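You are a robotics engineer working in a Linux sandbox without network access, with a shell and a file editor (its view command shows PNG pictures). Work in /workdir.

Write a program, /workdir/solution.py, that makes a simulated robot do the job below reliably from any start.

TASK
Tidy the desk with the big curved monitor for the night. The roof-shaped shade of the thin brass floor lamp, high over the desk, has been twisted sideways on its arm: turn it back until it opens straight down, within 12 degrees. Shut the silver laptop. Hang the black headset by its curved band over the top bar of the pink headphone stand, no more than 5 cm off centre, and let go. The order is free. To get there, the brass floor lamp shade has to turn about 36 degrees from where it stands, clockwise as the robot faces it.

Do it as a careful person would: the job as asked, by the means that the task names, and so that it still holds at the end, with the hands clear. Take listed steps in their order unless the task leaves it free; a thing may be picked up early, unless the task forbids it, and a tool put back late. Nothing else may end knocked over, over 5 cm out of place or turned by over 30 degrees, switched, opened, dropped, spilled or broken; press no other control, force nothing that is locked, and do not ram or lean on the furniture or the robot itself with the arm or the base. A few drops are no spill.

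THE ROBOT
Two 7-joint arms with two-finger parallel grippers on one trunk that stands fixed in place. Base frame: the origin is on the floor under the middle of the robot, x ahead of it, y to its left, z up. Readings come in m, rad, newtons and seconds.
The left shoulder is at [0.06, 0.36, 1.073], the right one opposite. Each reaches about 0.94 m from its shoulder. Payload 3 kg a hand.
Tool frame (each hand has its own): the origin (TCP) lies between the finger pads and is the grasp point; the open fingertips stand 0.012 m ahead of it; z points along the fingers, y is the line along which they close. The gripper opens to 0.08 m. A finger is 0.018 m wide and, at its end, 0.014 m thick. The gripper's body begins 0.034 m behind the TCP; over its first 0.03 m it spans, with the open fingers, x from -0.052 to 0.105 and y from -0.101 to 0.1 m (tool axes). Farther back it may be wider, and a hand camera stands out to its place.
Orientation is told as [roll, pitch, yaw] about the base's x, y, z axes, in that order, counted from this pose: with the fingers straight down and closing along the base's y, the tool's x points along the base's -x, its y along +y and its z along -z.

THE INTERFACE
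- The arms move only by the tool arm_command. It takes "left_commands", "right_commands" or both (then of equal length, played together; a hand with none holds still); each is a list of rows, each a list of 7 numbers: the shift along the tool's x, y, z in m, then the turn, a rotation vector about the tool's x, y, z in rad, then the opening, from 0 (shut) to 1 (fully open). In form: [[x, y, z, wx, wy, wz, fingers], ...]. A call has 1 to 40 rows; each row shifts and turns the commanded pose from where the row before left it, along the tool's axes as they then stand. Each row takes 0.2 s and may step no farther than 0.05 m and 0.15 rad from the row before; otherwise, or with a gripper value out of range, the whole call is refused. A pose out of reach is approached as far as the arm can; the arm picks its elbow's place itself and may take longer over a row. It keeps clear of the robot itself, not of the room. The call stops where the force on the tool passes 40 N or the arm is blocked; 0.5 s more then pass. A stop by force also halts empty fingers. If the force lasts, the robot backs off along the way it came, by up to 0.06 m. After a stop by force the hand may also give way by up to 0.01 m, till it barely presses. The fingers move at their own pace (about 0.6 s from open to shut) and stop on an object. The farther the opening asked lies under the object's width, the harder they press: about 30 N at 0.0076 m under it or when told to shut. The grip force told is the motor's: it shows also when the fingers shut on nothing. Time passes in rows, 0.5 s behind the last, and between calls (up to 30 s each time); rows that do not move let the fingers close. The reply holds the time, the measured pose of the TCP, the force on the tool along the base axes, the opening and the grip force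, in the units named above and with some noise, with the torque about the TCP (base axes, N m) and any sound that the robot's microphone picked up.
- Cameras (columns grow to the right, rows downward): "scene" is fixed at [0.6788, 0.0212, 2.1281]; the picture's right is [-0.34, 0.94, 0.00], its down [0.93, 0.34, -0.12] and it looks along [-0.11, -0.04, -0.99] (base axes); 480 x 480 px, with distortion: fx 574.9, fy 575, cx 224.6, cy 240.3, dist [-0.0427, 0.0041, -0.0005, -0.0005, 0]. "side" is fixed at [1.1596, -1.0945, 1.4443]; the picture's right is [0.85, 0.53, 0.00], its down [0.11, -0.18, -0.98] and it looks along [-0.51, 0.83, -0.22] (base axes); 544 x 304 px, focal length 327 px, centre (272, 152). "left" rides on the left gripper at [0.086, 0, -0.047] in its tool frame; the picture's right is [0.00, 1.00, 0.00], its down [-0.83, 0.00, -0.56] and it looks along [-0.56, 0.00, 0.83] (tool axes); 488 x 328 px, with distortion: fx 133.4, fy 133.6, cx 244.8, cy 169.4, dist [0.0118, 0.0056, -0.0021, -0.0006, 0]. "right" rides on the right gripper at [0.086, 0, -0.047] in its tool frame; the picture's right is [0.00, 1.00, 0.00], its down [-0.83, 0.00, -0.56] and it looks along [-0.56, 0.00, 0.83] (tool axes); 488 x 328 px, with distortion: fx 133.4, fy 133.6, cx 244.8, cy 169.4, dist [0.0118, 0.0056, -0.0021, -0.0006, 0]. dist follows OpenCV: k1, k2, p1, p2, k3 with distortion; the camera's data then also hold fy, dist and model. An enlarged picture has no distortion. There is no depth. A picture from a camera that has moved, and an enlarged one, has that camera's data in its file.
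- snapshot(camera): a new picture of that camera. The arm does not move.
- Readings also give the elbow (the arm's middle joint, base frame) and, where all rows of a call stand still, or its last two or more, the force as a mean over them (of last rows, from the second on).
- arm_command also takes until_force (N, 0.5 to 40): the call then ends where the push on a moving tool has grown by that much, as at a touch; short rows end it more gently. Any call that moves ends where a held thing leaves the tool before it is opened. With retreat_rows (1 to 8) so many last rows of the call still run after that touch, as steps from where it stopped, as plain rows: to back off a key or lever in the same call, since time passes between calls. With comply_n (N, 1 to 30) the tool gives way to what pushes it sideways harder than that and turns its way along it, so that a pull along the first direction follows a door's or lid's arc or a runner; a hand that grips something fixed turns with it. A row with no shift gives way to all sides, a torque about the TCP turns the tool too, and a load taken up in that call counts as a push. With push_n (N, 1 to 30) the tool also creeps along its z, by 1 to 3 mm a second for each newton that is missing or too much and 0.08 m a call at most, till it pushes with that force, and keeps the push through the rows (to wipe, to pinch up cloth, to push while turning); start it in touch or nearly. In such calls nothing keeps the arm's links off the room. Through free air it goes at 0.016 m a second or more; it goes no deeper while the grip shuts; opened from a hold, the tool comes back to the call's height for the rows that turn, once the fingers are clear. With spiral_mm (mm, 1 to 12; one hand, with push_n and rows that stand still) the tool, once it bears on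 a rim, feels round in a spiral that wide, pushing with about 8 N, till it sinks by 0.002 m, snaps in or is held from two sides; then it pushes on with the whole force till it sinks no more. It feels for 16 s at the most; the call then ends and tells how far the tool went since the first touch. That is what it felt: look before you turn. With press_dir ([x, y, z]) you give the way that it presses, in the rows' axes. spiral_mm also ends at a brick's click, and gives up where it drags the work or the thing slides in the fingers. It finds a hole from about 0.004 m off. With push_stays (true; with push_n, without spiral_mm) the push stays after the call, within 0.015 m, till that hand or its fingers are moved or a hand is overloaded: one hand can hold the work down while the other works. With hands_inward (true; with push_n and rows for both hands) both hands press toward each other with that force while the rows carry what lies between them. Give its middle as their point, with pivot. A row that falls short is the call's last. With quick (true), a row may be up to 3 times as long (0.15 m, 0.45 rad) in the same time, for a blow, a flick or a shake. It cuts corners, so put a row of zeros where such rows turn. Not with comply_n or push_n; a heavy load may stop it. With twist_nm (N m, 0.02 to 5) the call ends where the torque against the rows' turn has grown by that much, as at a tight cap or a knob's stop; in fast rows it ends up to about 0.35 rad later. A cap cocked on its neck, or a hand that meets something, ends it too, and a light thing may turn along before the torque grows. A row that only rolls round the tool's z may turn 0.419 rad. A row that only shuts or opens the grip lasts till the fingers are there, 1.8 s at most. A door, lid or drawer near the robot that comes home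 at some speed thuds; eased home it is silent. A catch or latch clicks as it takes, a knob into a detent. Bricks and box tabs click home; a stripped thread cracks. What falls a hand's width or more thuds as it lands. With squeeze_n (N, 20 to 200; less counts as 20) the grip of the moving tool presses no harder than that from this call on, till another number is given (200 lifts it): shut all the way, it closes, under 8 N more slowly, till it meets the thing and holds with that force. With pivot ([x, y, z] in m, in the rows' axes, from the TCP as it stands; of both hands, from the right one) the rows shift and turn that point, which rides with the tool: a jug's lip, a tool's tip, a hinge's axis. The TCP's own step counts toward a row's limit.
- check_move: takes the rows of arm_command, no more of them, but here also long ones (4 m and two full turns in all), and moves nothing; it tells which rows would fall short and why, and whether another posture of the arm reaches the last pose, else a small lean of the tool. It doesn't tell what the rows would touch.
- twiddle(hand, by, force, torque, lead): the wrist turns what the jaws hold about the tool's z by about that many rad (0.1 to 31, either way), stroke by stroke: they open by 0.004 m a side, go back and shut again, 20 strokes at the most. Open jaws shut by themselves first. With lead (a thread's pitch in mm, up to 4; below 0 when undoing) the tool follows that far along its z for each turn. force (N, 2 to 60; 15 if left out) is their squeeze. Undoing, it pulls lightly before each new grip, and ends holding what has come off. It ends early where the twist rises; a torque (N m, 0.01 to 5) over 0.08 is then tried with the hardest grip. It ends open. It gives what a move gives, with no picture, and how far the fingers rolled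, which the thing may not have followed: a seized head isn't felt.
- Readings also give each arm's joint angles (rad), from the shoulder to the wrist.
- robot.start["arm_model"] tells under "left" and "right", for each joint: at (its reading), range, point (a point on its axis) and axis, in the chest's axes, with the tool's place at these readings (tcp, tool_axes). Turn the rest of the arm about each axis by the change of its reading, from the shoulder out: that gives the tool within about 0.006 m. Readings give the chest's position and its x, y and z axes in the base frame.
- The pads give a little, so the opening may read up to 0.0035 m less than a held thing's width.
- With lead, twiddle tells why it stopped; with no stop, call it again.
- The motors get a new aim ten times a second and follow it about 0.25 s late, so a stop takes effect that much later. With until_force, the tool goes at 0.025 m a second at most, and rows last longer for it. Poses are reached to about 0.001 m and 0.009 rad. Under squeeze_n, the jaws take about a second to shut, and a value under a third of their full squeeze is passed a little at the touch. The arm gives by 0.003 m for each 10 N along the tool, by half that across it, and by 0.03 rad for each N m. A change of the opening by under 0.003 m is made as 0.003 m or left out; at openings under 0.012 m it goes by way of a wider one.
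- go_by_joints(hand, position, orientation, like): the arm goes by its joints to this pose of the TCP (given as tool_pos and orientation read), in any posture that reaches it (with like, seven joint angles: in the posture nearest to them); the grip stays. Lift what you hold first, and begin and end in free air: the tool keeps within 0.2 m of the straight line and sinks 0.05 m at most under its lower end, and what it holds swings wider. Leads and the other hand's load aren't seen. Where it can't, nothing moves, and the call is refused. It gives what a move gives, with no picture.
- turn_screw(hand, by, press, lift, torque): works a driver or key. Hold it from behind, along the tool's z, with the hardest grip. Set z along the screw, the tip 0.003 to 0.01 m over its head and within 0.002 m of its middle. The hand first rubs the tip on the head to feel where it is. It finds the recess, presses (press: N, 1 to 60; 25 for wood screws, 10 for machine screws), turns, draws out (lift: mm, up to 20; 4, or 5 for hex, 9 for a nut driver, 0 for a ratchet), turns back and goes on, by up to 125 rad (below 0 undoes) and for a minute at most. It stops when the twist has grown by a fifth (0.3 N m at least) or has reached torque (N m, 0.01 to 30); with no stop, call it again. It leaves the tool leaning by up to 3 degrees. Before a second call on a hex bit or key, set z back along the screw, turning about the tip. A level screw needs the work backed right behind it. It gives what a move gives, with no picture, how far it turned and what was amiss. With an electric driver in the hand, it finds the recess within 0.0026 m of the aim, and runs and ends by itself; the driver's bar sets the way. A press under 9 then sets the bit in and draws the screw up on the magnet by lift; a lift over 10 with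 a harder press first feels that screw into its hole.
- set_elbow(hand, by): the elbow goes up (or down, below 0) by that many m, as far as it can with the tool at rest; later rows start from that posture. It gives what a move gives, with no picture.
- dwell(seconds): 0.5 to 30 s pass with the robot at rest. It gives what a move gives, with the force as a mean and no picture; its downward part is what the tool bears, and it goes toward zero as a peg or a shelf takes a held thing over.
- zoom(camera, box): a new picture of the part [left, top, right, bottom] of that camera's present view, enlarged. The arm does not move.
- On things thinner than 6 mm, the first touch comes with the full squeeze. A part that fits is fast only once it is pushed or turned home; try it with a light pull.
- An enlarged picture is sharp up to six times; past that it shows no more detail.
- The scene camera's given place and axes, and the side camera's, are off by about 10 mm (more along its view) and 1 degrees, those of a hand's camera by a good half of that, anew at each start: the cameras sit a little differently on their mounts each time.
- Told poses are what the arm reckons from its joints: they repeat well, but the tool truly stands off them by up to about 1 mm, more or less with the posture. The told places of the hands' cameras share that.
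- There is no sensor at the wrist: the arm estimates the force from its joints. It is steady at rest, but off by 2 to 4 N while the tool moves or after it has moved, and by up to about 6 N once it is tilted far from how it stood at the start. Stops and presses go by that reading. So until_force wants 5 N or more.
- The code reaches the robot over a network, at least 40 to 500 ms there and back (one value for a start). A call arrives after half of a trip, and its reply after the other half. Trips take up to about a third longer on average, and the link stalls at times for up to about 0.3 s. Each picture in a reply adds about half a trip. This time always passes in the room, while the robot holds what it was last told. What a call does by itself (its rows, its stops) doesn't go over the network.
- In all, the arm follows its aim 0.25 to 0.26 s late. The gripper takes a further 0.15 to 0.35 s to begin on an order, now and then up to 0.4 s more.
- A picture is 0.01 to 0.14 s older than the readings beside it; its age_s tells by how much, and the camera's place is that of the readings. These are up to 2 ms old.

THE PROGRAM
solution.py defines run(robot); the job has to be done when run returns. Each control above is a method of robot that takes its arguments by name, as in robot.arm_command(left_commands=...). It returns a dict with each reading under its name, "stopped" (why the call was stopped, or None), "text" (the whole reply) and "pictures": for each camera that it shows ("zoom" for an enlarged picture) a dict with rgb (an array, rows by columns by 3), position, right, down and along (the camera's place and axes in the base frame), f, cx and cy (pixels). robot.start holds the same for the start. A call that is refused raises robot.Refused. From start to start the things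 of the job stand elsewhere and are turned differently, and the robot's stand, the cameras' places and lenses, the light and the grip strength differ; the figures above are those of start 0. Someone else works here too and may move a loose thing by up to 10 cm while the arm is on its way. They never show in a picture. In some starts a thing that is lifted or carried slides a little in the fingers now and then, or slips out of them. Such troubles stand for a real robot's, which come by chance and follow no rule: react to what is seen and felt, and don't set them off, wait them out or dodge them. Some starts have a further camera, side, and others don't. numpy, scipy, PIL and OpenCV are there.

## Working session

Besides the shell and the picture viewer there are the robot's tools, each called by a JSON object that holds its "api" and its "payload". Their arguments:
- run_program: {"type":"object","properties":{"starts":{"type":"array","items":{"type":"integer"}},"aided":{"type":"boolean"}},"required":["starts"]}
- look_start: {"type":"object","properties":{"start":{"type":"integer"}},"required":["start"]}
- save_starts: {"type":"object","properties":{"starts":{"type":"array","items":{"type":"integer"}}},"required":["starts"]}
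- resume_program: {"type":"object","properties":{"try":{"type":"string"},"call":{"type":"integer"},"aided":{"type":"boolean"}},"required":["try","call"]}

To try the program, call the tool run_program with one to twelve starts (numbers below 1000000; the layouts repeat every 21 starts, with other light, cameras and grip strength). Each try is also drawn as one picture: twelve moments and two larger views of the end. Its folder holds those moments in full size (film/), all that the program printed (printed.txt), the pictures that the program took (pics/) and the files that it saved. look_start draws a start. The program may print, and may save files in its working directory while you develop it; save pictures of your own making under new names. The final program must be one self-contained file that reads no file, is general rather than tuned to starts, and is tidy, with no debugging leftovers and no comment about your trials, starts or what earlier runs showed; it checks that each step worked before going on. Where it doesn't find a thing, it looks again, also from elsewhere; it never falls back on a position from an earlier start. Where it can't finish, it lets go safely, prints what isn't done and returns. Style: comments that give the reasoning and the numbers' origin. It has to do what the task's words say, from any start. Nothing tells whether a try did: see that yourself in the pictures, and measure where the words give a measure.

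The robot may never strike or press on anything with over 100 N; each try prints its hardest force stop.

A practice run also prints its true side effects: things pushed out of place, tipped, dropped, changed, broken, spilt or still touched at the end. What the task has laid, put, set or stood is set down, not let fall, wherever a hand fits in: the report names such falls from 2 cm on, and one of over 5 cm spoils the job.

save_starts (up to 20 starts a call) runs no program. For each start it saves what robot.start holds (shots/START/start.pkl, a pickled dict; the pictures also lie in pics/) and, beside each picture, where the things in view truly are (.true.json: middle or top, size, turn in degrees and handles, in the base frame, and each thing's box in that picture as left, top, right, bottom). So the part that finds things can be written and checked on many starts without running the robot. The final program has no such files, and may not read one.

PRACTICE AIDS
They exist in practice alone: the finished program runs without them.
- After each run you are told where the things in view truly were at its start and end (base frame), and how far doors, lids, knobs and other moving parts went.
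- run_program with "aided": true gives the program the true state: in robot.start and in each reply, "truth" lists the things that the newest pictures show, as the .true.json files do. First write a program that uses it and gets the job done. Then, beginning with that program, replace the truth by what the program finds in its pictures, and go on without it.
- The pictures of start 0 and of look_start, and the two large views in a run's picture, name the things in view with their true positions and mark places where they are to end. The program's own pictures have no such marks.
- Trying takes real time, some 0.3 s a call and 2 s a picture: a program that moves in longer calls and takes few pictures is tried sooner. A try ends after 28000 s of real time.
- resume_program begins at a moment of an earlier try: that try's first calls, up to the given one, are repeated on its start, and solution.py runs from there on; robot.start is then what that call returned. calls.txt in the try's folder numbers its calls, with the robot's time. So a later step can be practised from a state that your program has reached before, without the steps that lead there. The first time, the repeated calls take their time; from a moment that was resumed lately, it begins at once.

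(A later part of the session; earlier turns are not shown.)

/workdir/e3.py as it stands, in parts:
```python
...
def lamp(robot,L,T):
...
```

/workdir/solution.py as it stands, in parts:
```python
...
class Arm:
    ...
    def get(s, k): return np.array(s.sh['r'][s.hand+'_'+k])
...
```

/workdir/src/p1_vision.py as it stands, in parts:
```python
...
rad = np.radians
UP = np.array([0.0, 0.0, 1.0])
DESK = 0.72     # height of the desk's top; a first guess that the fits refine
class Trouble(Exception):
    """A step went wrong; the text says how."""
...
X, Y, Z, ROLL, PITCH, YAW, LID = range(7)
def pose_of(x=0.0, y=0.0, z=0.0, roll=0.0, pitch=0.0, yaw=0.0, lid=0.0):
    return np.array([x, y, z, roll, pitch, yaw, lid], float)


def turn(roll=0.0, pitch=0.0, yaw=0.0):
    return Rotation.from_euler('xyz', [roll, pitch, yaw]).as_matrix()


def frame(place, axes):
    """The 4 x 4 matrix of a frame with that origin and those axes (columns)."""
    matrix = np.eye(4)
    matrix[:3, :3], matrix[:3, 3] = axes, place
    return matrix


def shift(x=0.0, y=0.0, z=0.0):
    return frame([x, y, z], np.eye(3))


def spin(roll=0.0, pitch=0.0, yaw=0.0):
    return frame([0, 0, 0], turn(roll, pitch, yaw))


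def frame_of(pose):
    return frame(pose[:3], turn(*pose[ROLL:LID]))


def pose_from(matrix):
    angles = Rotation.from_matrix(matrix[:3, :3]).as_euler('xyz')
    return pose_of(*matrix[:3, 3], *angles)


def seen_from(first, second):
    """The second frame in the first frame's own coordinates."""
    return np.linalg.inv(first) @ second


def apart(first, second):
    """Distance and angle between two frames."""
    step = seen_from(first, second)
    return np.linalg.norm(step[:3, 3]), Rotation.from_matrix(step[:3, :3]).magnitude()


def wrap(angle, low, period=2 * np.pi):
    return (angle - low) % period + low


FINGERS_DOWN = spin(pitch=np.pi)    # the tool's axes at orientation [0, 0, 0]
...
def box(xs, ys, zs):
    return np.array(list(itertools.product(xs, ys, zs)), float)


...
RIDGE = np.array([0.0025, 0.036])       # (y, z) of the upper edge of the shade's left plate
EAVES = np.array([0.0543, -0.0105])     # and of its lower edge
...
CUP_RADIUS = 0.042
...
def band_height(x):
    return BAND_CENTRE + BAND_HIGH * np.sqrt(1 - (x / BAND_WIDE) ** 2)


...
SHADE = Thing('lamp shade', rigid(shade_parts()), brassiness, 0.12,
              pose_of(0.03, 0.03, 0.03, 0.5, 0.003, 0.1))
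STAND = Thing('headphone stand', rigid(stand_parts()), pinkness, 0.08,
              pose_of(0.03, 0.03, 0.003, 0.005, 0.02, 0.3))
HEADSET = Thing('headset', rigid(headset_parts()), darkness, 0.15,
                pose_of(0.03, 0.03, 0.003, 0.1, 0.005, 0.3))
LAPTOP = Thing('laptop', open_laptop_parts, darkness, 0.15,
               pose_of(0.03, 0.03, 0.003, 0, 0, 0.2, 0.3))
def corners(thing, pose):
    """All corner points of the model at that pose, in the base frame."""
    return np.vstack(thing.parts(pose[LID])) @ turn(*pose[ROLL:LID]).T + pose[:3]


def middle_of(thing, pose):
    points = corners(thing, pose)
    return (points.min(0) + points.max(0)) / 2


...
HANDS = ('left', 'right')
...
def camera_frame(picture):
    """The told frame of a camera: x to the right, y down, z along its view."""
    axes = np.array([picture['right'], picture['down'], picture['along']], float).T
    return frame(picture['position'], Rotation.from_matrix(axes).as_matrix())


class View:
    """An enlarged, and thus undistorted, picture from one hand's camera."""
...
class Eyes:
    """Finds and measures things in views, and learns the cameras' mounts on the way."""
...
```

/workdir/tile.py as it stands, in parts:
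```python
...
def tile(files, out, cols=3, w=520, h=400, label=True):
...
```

View /workdir/view/a.png

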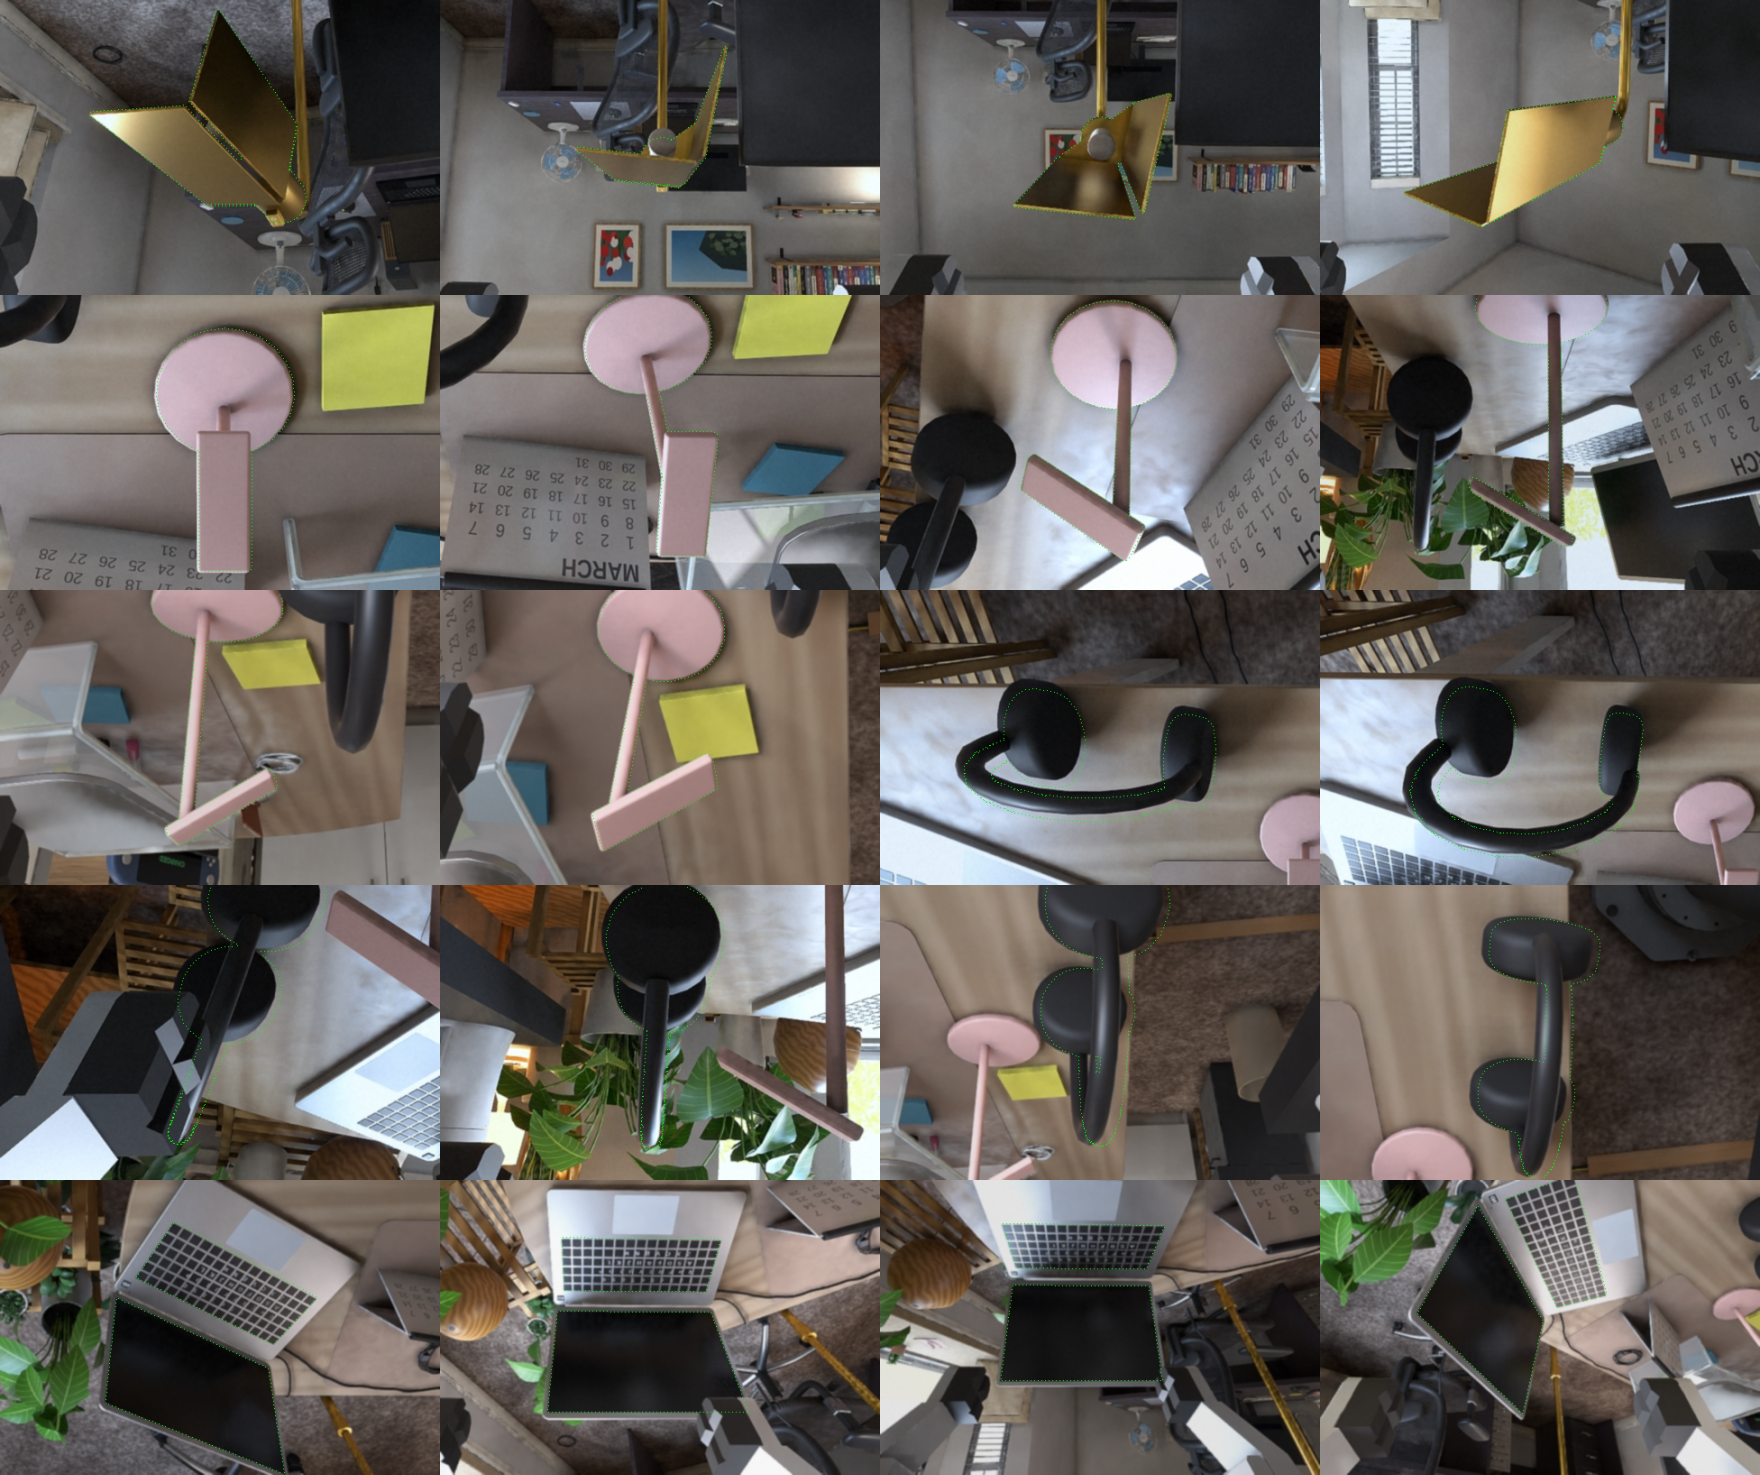

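```bash
cd /workdir; cat > src/p2_arm.py <<'E'


# ---------------------------------------------------------------------- arms

def tool_frame(x, y, z, pitch=0.0, yaw=0.0):
    """A tool pose, its angles counted from fingers straight down."""
    return shift(x, y, z) @ spin(pitch=pitch, yaw=yaw) @ FINGERS_DOWN


class Arm:
    """One arm with its gripper and camera, moved by frames of the tool."""

    def __init__(self, robot, hand):
        self.robot, self.hand = robot, hand
        self.reply = robot.start
        self.opening = min(1.0, self.gap / 0.08)
        self.lens = robot.start['pictures'][hand]
        self.camera = seen_from(self.tool, camera_frame(self.lens))

    @property
    def tool(self):
        return (frame(self.reply[self.hand + '_tool_pos'], turn(*self.reply[self.hand + '_orientation']))
                @ FINGERS_DOWN)

    @property
    def gap(self):
        return self.reply[self.hand + '_finger_gap']

    def rows(self, goals, step):
        """Rows that lead straight from goal to goal, within 0.14 rad and one step each."""
        rows, here = [], self.tool
        for goal in goals:
            way = seen_from(here, goal)
            rotation = Rotation.from_matrix(way[:3, :3]).as_rotvec()
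            length, angle = apart(here, goal)
            count = int(np.ceil(max(length / step, angle / min(0.14, 4 * step), 1)))
            for k in range(count):
                move = Rotation.from_rotvec(-k * rotation / count).apply(way[:3, 3] / count)
                rows.append([*move.tolist(), *(rotation / count).tolist(), self.opening])
            here = goal
        return rows

    def send(self, rows, **options):
        """Play rows, 40 a call; tells why they were stopped, if they were."""
        for first in range(0, len(rows), 40):
            self.reply = self.robot.arm_command(**{self.hand + '_commands': rows[first:first + 40]}, **options)
            if self.reply['stopped']:
                return self.reply['stopped']
        return None

    def go(self, *goals, step=0.04, within=0.01, **options):
        """Pass through the goals; a stop on the way, or an end out of reach, is trouble."""
        stopped = self.send(self.rows(goals, step), **options)
        if stopped:
            raise Trouble(f'the {self.hand} hand was stopped: {stopped}')
        distance, angle = apart(self.tool, goals[-1])
        if distance > within or angle > 6 * within:
            raise Trouble(f'the {self.hand} hand fell {distance:.3f} m and {angle:.2f} rad short')

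    def stay(self, rows, **options):
        return self.send([[0, 0, 0, 0, 0, 0, self.opening]] * rows, **options)

    def grip(self, opening):
        self.opening = opening
        self.stay(1)

    def viewpoint(self, target, yaw, tilt, distance):
        """The tool pose whose camera sees target from that distance, heading and tilt off vertical."""
        # The camera looks 34 degrees past the fingers. Aimed 10 degrees beyond
        # the target, it keeps the target clear of the fingers in the picture.
        axes = tool_frame(0, 0, 0, rad(24) - tilt, yaw)[:3, :3]
        sight = turn(pitch=-tilt, yaw=yaw) @ -UP
        return frame(target - distance * sight - axes @ self.camera[:3, 3], axes)

    def look(self, points, margin=0.0):
        """A view of the points, with a margin round them, from where the hand is."""
        points = (points[:, None] + margin * np.vstack([np.eye(3), -np.eye(3)])).reshape(-1, 3)
        camera = self.tool @ self.camera
        local = (points - camera[:3, 3]) @ camera[:3, :3]
        pixels = self.lens['f'] * local[:, :2] / np.maximum(local[:, 2:], 0.01)
        pixels = (pixels + [self.lens['cx'], self.lens['cy']]).clip(0, self.lens['rgb'].shape[1::-1])
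        if np.ptp(pixels, axis=0).min() < 8:
            raise Trouble(f'the {self.hand} camera has no view of the place')
        corners_box = [int(edge) for edge in (*pixels.min(0), *pixels.max(0))]
        return View(self.robot.zoom(camera=self.hand, box=corners_box)['pictures']['zoom'], self.hand)
E
cat > src/p3_job.py <<'E'


# ------------------------------------------------------------------- the job

def grid(*axes):
    return np.array(list(itertools.product(*axes)), float)


def steps(low, high, step):
    return np.arange(low, high + step / 2, step)


# Where the hands wait: over the desk's front edge, above everything on it and
# well short of the lamp. The first pair also serves for the first look.
LOOKOUTS = [((0.30, 0.22, 1.35), (0.30, -0.42, 1.35)),
            ((0.32, 0.02, 1.20), (0.34, -0.30, 1.20)),
            ((0.34, 0.42, 1.20), (0.30, -0.10, 1.30))]
DESK_SPACE = box((0.20, 0.95), (-0.55, 0.55), (DESK, DESK + 0.2))
LAMP_SPACE = box((0.45, 0.95), (-0.35, 0.35), (1.15, 1.45))
FOUND = 0.5     # least support for a thing to count as seen; chance fits stay well below


class Job:
    def __init__(self, robot):
        self.robot = robot
        self.left, self.right = Arm(robot, 'left'), Arm(robot, 'right')
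        self.eyes = Eyes()

    def rest(self, arm):
        arm.go(tool_frame(*LOOKOUTS[0][HANDS.index(arm.hand)]), within=np.inf)

    # ---- finding things

    def locate(self, thing, guesses, space, arm, sights):
        """Search for a thing with both cameras, then measure it from close by with one."""
        high = space is LAMP_SPACE
        # Tiles of 0.2 m are small enough for one outline to serve all over them.
        tiles = grid(*[steps(low + 0.08, top, 0.2) for low, top in zip(space.min(0), space.max(0))])
        offsets = grid(*[steps(-0.1, 0.1, 0.016)] * 3) if high else grid(*[steps(-0.1, 0.1, 0.008)] * 2, [0])
        guesses = [guess + pose_of(*tile[:3 if high else 2]) for guess in guesses for tile in tiles]
        for left, right in LOOKOUTS:
            for hand, place in ((self.right, right), (self.left, left)):
                hand.go(tool_frame(*place, pitch=rad(-45 if high else 0)), within=np.inf)
            views = [hand.look(space) for hand in (self.left, self.right)]
            rough = self.eyes.search(thing, views, guesses, offsets)
            self.rest(self.right if arm is self.left else self.left)
            if rough.support.mean() > 0.6 * FOUND:
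                close = self.measure(thing, rough.pose, arm, sights)
                if close.support.mean() > FOUND:
                    return close.pose
        raise Trouble(f'the {thing.name} was not found')

    def measure(self, thing, pose, arm, sights):
        """Fit a thing in views from several sides; sights are (heading, tilt, distance)."""
        views = []
        for yaw, tilt, distance in sights:
            arm.go(arm.viewpoint(middle_of(thing, pose), rad(yaw), rad(tilt), distance), within=np.inf)
            views.append(arm.look(corners(thing, pose), margin=0.025))
        return self.eyes.fit(thing, pose, views, learn=True)

    def confirm(self, thing, pose, arms, spread=None, reach=0.012):
        """Look again from where the hands are, since things can be moved or slide meanwhile."""
        views = [arm.look(corners(thing, pose), margin=0.02) for arm in arms]
        if spread is None:
            # The height is known by now, and settles the distance even in one view.
            spread = thing.spread * [1, 1, 0.2, 1, 1, 1, 1]
        fit = self.eyes.fit(thing, pose, views, reach, spread)
        if fit.support.mean() < FOUND:
            raise Trouble(f'the {thing.name} is no longer where it was')
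        return fit.pose

    # ---- the lamp

    def level_shade(self):
        arm = self.left
        sights = [(-45, 62, 0.38), (10, 55, 0.38), (-5, 92, 0.35)]
        shade = self.locate(SHADE, [pose_of(roll=rad(roll)) for roll in (-36, 0, 36)], LAMP_SPACE, arm, sights)
        if abs(shade[ROLL]) > rad(5):
            self.turn_shade(shade)
            shade[ROLL] = 0
            shade = self.measure(SHADE, shade, arm, sights[:0:-1]).pose
        self.rest(arm)
        if abs(shade[ROLL]) > rad(5):
            raise Trouble(f'the shade is {np.degrees(shade[ROLL]):.0f} degrees off')

    def turn_shade(self, shade):
        """Pinch the front end of the left plate, far from bulb and switch, and roll about the axis."""
        arm = self.left
        slope = (RIDGE - EAVES) / np.linalg.norm(RIDGE - EAVES)
        pinch = EAVES + 0.022 * slope

        def hold(roll, depth):
            pose = shade.copy()
            pose[ROLL] = roll
            return (frame_of(pose) @ shift(depth, *pinch) @ spin(roll=np.arctan2(-slope[0], slope[1]))
                    @ tool_frame(0, 0, 0, pitch=rad(-90)))

        arm.opening = 0.5
        arm.go(hold(shade[ROLL], -0.09))
        try:
            arm.go(hold(shade[ROLL], 0.012), step=0.015, until_force=12)
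            arm.grip(0)
            if not 0.0005 < arm.gap < 0.005:
                raise Trouble('the fingers missed the shade')
            arm.go(*[hold(roll, 0.012) for roll in np.linspace(shade[ROLL], 0, 13)[1:]])
        finally:
            arm.grip(0.3)
            arm.go(arm.tool @ shift(z=-0.11), step=0.02, within=np.inf)
            arm.opening = 1.0

    # ---- the headset

    def locate_stand(self):
        return self.locate(STAND, [pose_of(z=DESK + 0.001, yaw=rad(yaw)) for yaw in range(-180, 180, 45)],
                           DESK_SPACE, self.left, [(35, 35, 0.36), (0, 24, 0.36), (-70, 35, 0.34)])

    def locate_headset(self):
        guesses = [pose_of(z=DESK + CUP_RADIUS, yaw=rad(yaw)) for yaw in range(-135, 45, 12)]
        return self.locate(HEADSET, guesses, DESK_SPACE, self.left, [(0, 14, 0.38), (-70, 22, 0.38)])

    def hang_headset(self):
        stand = self.locate_stand()
        headset = self.locate_headset()
        held = self.pick_headset(headset)
        self.carry_headset(held, stand)

    def pick_headset(self, headset):
        arm = self.left
        headset[YAW] = wrap(headset[YAW], rad(-135), np.pi)
        arm.opening = 0.6
        for height in (0.09, 0.0):
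            for _ in range(3):
                grasp = frame_of(headset) @ GRASP
                arm.go(shift(z=height) @ grasp, step=0.02 if height == 0 else 0.04)
                headset = self.confirm(HEADSET, headset, [arm])
                if apart(frame_of(headset) @ GRASP, grasp)[0] < 0.003:
                    break
        arm.grip(0)
        held = seen_from(arm.tool, frame_of(headset))
        arm.go(shift(z=0.032) @ arm.tool, step=0.01)
        return self.in_hand(held, [arm])

    def in_hand(self, held, arms):
        if not 0.012 < self.left.gap < 0.019:
            raise Trouble('the band is not in the fingers')
        pose = self.confirm(HEADSET, pose_from(self.left.tool @ held), arms, pose_of(0.01, 0.01, 0.01, 0.1, 0.1, 0.1))
        return seen_from(self.left.tool, frame_of(pose))

    def carry_headset(self, held, stand):
        arm, watcher = self.left, self.right

        def tool_for(x, y, z):
            return frame_of(pose_of(*stand[:3], yaw=stand[YAW])) @ shift(x, y, z) @ np.linalg.inv(held)

        x, y, _ = turn(yaw=stand[YAW]).T @ ((arm.tool @ held)[:3, 3] - stand[:3])
        side = np.copysign(0.14, y)
        if abs(y) < abs(side):
            arm.go(shift(*turn(yaw=stand[YAW]) @ [0, side - y, 0]) @ arm.tool, step=0.02)
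        arm.go(tool_for(HANG[0], side, HANG[2] + 0.017), step=0.02)
        watcher.go(watcher.viewpoint(stand[:3] + [0, -0.07, 0.11], rad(72), rad(60), 0.48), within=np.inf)
        held = self.in_hand(held, [arm, watcher])
        stand = self.confirm(STAND, stand, [arm, watcher])
        arm.go(tool_for(HANG[0], side, HANG[2] + 0.017), tool_for(HANG[0], 0, HANG[2] + 0.017), step=0.02)
        held = self.in_hand(held, [arm, watcher])
        arm.go(tool_for(HANG[0], 0, HANG[2] + 0.008), step=0.005)
        arm.send(arm.rows([tool_for(HANG[0], 0, HANG[2] - 0.008)], 0.002), until_force=6)
        headset = pose_from(arm.tool @ held)
        arm.grip(0.3)
        arm.grip(0.8)
        arm.go(shift(z=0.09) @ arm.tool, step=0.02)
        headset = self.confirm(HEADSET, headset, [arm, watcher], pose_of(0.02, 0.02, 0.02, 0.2, 0.2, 0.2))
        self.rest(watcher)
        self.rest(arm)

    # ---- the laptop

    def shut_laptop(self):
        arm = self.right
        guesses = [pose_of(z=DESK + 0.016, yaw=rad(yaw), lid=rad(lid))
                   for yaw in range(-63, 64, 7) for lid in (90, 105, 120)]
        laptop = self.locate(LAPTOP, guesses, DESK_SPACE, arm, [(10, 42, 0.52), (-35, 48, 0.48), (-75, 25, 0.48)])
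        hinge = frame_of(laptop)

        def on_lid(lid, radius, lead):
            return (hinge @ spin(pitch=lid) @ shift(-radius, 0, 0.003) @ spin(pitch=-lead - np.pi / 2)
                    @ tool_frame(0, 0, 0, yaw=rad(-90)))

        arm.opening = 0.5
        arm.go(shift(-0.04, 0, 0.03) @ on_lid(laptop[LID], 0.26, rad(14)), on_lid(laptop[LID], 0.26, rad(14)))
        arm.go(on_lid(laptop[LID], 0.212, rad(8)), step=0.015, until_force=12)
        arm.grip(0)
        arm.stay(3, push_n=20)
        half = rad(52)
        arm.send(arm.rows([on_lid(lid, 0.212, rad(8) * (lid - half) / half)
                           for lid in np.linspace(laptop[LID], half, 53)[1:]], 0.04), push_n=20)
        arm.grip(0.4)
        arm.go(on_lid(half, 0.255, 0))
        arm.opening = 0

        def behind_lid(lid, radius, gap=0.0):
            place = hinge @ spin(pitch=lid) @ [-radius, 0, 0.006 + gap, 1]
            return tool_frame(*place[:3] + hinge[:3, 0] * 0.012 * np.sin(lid) + 0.012 * UP, yaw=laptop[YAW] - np.pi / 2)

        arm.go(behind_lid(rad(60), 0.23, 0.02), behind_lid(half, 0.205, 0.015))
        arm.go(*[behind_lid(lid, 0.19 + 0.015 * lid / half) for lid in np.linspace(half, rad(4), 17)])
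        for _ in range(4):
            height = arm.tool[2, 3]
            arm.stay(6, push_n=27)
            if height - arm.tool[2, 3] < 0.0005:
                break
        arm.go(shift(z=0.12) @ arm.tool, within=np.inf)
        arm.opening = 1.0
        laptop[LID] = 0
        for yaw, tilt, distance in [(-60, 30, 0.42), (0, 50, 0.42)]:
            arm.go(arm.viewpoint(middle_of(LAPTOP, laptop), rad(yaw), rad(tilt), distance), within=np.inf)
            arm.look(corners(LAPTOP, laptop), margin=0.05)
        self.rest(arm)


GRASP = tool_frame(0.028, 0, band_height(0.028) + 0.0005)
HANG = np.array([0.0095, 0.0, 0.056])


def run(robot):
    job = Job(robot)
    for step in (job.level_shade, job.hang_headset, job.shut_laptop):
        try:
            step()
        except (Trouble, robot.Refused) as trouble:
            print('Not done:', trouble)
E
cat > src/dev_tail.py <<'E'


# ======================= DEV ONLY: logging against the truth =======================
import pickle, builtins, time as _time, traceback
np.set_printoptions(precision=4, suppress=True, linewidth=220)
_log = open('log.txt', 'w'); _T = {}; _dump = []; _R = {}
def log(*a): builtins.print(*a, file=_log, flush=True)
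def print(*a): log('PRINT', *a); builtins.print(*a)
def true_pose(name):
    if name == 'lamp shade' and 'brass floor lamp shade' in _T:
        t = _T['brass floor lamp shade']; return pose_of(*(np.array(t['pivot']) - [0.196, 0, 0]), rad(t['now']))
    if name == 'headphone stand' and name in _T:
        t = _T[name]; return pose_of(*t['centre'][:2], t['foot_top_z'][0] + 0.001, 0, rad(-1.2), rad(t['yaw'] + 90))
    if name == 'headset' and name in _T:
        t = _T[name]; return pose_of(*t['centre'][:2], t['centre'][2] - 0.051, rad(t['tilt']), 0, rad(t['yaw'] + 90))
    if 'laptop' in name and 'silver laptop lid' in _T:
        t = _T['silver laptop lid']; return pose_of(*t['pivot'], 0, 0, -np.arctan2(t['axis'][0], t['axis'][1]), rad(t['now']))
def err(name, pose):
    t = true_pose(name)
    if t is None: return pose.round(3).tolist()
    e = pose - t
    if name == 'headset':
        e[:3] = (frame_of(pose) @ [0, 0, 0.051, 1])[:3] - _T[name]['centre']; e[YAW] = wrap(e[YAW], -np.pi / 2, np.pi); e[ROLL] = pose[ROLL]
    return (e * [1000, 1000, 1000, 57.3, 57.3, 57.3, 57.3]).round(1).tolist(), ('tilt', _T[name]['tilt']) if name == 'headset' else ''
class Spy:
    def __init__(s, robot): s._r = robot; s.start = robot.start; s.Refused = robot.Refused; s.n = 0; s.note(robot.start)
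    def note(s, r):
        for t in r.get('truth', []):
            old = _T.get(t['name'])
            if old and np.linalg.norm(np.array(old['centre']) - t['centre']) > 0.0025 and t['name'] not in ('silver laptop lid',): log('    truth', t['name'], old['centre'], '->', t['centre'], t.get('yaw'), t.get('tilt'))
            _T[t['name']] = t
    def __getattr__(s, k):
        f = getattr(s._r, k)
        def call(**kw):
            r = f(**kw); s.n += 1; s.note(r)
            if k in ('arm_command', 'go_by_joints'):
                h = 'left' if 'left_commands' in kw or kw.get('hand') == 'left' else 'right'
                log('  #%d' % s.n, h[0].upper(), len(kw.get(h + '_commands', [])), {a: b for a, b in kw.items() if 'commands' not in a}, 't', r['time'], r[h + '_tool_pos'], np.degrees(r[h + '_orientation']).round().tolist(), 'F', r[h + '_contact_force'], 'gap', r[h + '_finger_gap'], 'q', np.round(r[h + '_joint angles'], 1).tolist(), r['stopped'] or '', [l for l in r['text'].split('\n') if 'sound' in l.lower() or 'heard' in l.lower() or 'short' in l.lower()] or '')
            return r
        return call
_fit, _search, _go, _vinit, _run = Eyes.fit, Eyes.search, Arm.go, View.__init__, run
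def vinit(self, picture, hand): _vinit(self, picture, hand); self.raw = (dict(picture), hand); self.n = _R['spy'].n
def fit(self, thing, guess, views, reach=0.02, spread=None, learn=False):
    m = (self.mounts.copy(), self.doubt.copy()); f = _fit(self, thing, guess, views, reach, spread, learn)
    if not _R.get('in'):
        log('FIT', thing.name, [v.n for v in views], f.support.round(2), 'err', *err(thing.name, f.pose), 'moved', ((f.pose - guess) * [1000, 1000, 1000, 57.3, 57.3, 57.3, 57.3]).round(1).tolist(), *(['mounts', (self.mounts * 1000).round(1).tolist()] if learn else []))
        _dump.append(dict(kind='fit', name=thing.name, guess=guess.copy(), views=[(v.n, v.raw[1]) for v in views], reach=reach, spread=spread, learn=learn, mounts=m, pose=f.pose.copy(), support=f.support, truth=true_pose(thing.name)))
    return f
def search(self, thing, views, guesses, offsets):
    _R['in'] = 1; t = _time.time(); m = (self.mounts.copy(), self.doubt.copy()); f = _search(self, thing, views, guesses, offsets); _R['in'] = 0
    log('SEARCH', thing.name, [v.n for v in views], f.support.round(2), 'err', *err(thing.name, f.pose), '%.1fs' % (_time.time() - t))
    _dump.append(dict(kind='search', name=thing.name, guesses=guesses, offsets=offsets, views=[(v.n, v.raw[1]) for v in views], mounts=m, pose=f.pose.copy(), support=f.support, truth=true_pose(thing.name)))
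    return f
def go(self, *goals, **kw):
    try: _go(self, *goals, **kw)
    finally:
        d, a = apart(self.tool, goals[-1])
        if d > 0.003 or a > 0.02: log('    SHORT %.4f %.3f' % (d, a))
Eyes.fit, Eyes.search, Arm.go, View.__init__ = fit, search, go, vinit
def run(robot):
    _R['spy'] = Spy(robot)
    try: _run(_R['spy'])
    except Exception: log(traceback.format_exc()); raise
    finally: pickle.dump(_dump, open('dump.pkl', 'wb'))
E
cat > mk.sh <<'E'
#!/bin/bash
# mk.sh [final | extra.py]
cd /workdir
if [ "$1" = final ]; then cat src/p1_vision.py src/p2_arm.py src/p3_job.py > solution.py
else cat src/p1_vision.py src/p2_arm.py src/p3_job.py $1 src/dev_tail.py > solution.py; fi
python3 -m py_compile solution.py && echo built
E
./mk.sh; python3 - <<'E'
exec(open('/workdir/src/p1_vision.py').read()+open('/workdir/src/p2_arm.py').read()+open('/workdir/src/p3_job.py').read())
np.set_printoptions(precision=4,suppress=True)
D=rad
hinge=frame_of(pose_of(.759,-.228,.736,0,0,rad(-28)))
def on_lid(lid, radius, lead):
    return (hinge @ spin(pitch=lid) @ shift(-radius, 0, 0.003) @ spin(pitch=-lead - np.pi / 2)@ tool_frame(0, 0, 0, yaw=rad(-90)))
pv=hinge[:3,3]; a=np.array([np.sin(D(28)),np.cos(D(28)),0]); f=np.cross([0,0,1],a); up=UP
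def ax(ang): return f*np.cos(D(ang))+up*np.sin(D(ang)), -f*np.sin(D(ang))+up*np.cos(D(ang))
def pose(ang,r=0.212,lead=8):
    d,n=ax(ang); d2,n2=ax(ang-lead)
    return frame(pv+r*d+0.003*n, np.c_[np.cross(n2,-d2),n2,-d2])
print(on_lid(D(104),.212,D(8)),pose(104),sep='\n')
slope = (RIDGE - EAVES) / np.linalg.norm(RIDGE - EAVES); print(EAVES+0.022*slope,np.degrees(np.arctan2(-slope[0], slope[1])), GRASP[2,3]+.762)
E
```

```text
built
[[ 0.4695  0.8781 -0.0923  0.8069]
 [ 0.8829 -0.4669  0.0491 -0.2534]
 [-0.     -0.1045 -0.9945  0.941 ]
 [ 0.      0.      0.      1.    ]]
[[ 0.4695  0.8781 -0.0923  0.8069]
 [ 0.8829 -0.4669  0.0491 -0.2534]
 [-0.     -0.1045 -0.9945  0.941 ]
 [ 0.      0.      0.      1.    ]]
[0.0379 0.0042] 48.08620437314879 0.8917342815702287
```

{"api": "run_program", "payload": {"starts": [3], "aided": true}}

```text
start 3: the program ran to its end; ended at 160 s after 96 calls; force stops 0; side effects: none; picture: runs/008_start3/film.png
truly, at the start (base frame, m): brass floor lamp shade middle [0.611, -0.033, 1.32], turned to -36.0 degrees (shut -40.0, open 40.0); silver laptop lid middle [0.686, -0.342, 0.844], turned to 104.1 degrees (shut 0.0, open 130.0); headset middle [0.317, -0.054, 0.813], turned 175.0 degrees; headphone stand middle [0.428, 0.12, 0.812], turned -90.0 degrees; brass floor lamp switch middle [0.741, -0.04, 1.337], turned to -12.0 degrees (shut -12.0, open 12.0)
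truly, at the end (base frame, m): brass floor lamp shade middle [0.61, -0.04, 1.322], turned to -0.8 degrees (shut -40.0, open 40.0); silver laptop lid middle [0.56, -0.275, 0.739], turned to -0.0 degrees (shut 0.0, open 130.0); headset middle [0.438, 0.12, 0.828], turned -89.0 degrees; headphone stand middle [0.428, 0.12, 0.812], turned -90.0 degrees
truly, parts that move: brass floor lamp shade turns from -40 (shut) to 40 (open) degrees: -36 at the start, -36.4 to -0.8 on the way, -0.8 at the end; silver laptop lid turns from 0 (shut) to 130 (open) degrees: 104.1 at the start, -0 to 104.1 on the way, -0 at the end; brass floor lamp switch turns from -12 (shut) to 12 (open) degrees: -12 at the start, -12 to -12 on the way, -12 at the end; silver laptop power button slides from 0 (shut) to 2 (open) mm: -0 at the start, -0 to -0 on the way, -0 at the end; mist diffuser mist button slides from 0 (shut) to 2 (open) mm: -0 at the start, -0 to -0 on the way, -0 at the end; mist diffuser lid turns from 0 (shut) to 100 (open) degrees: -0 at the start, -0 to -0 on the way, -0 at the end
```

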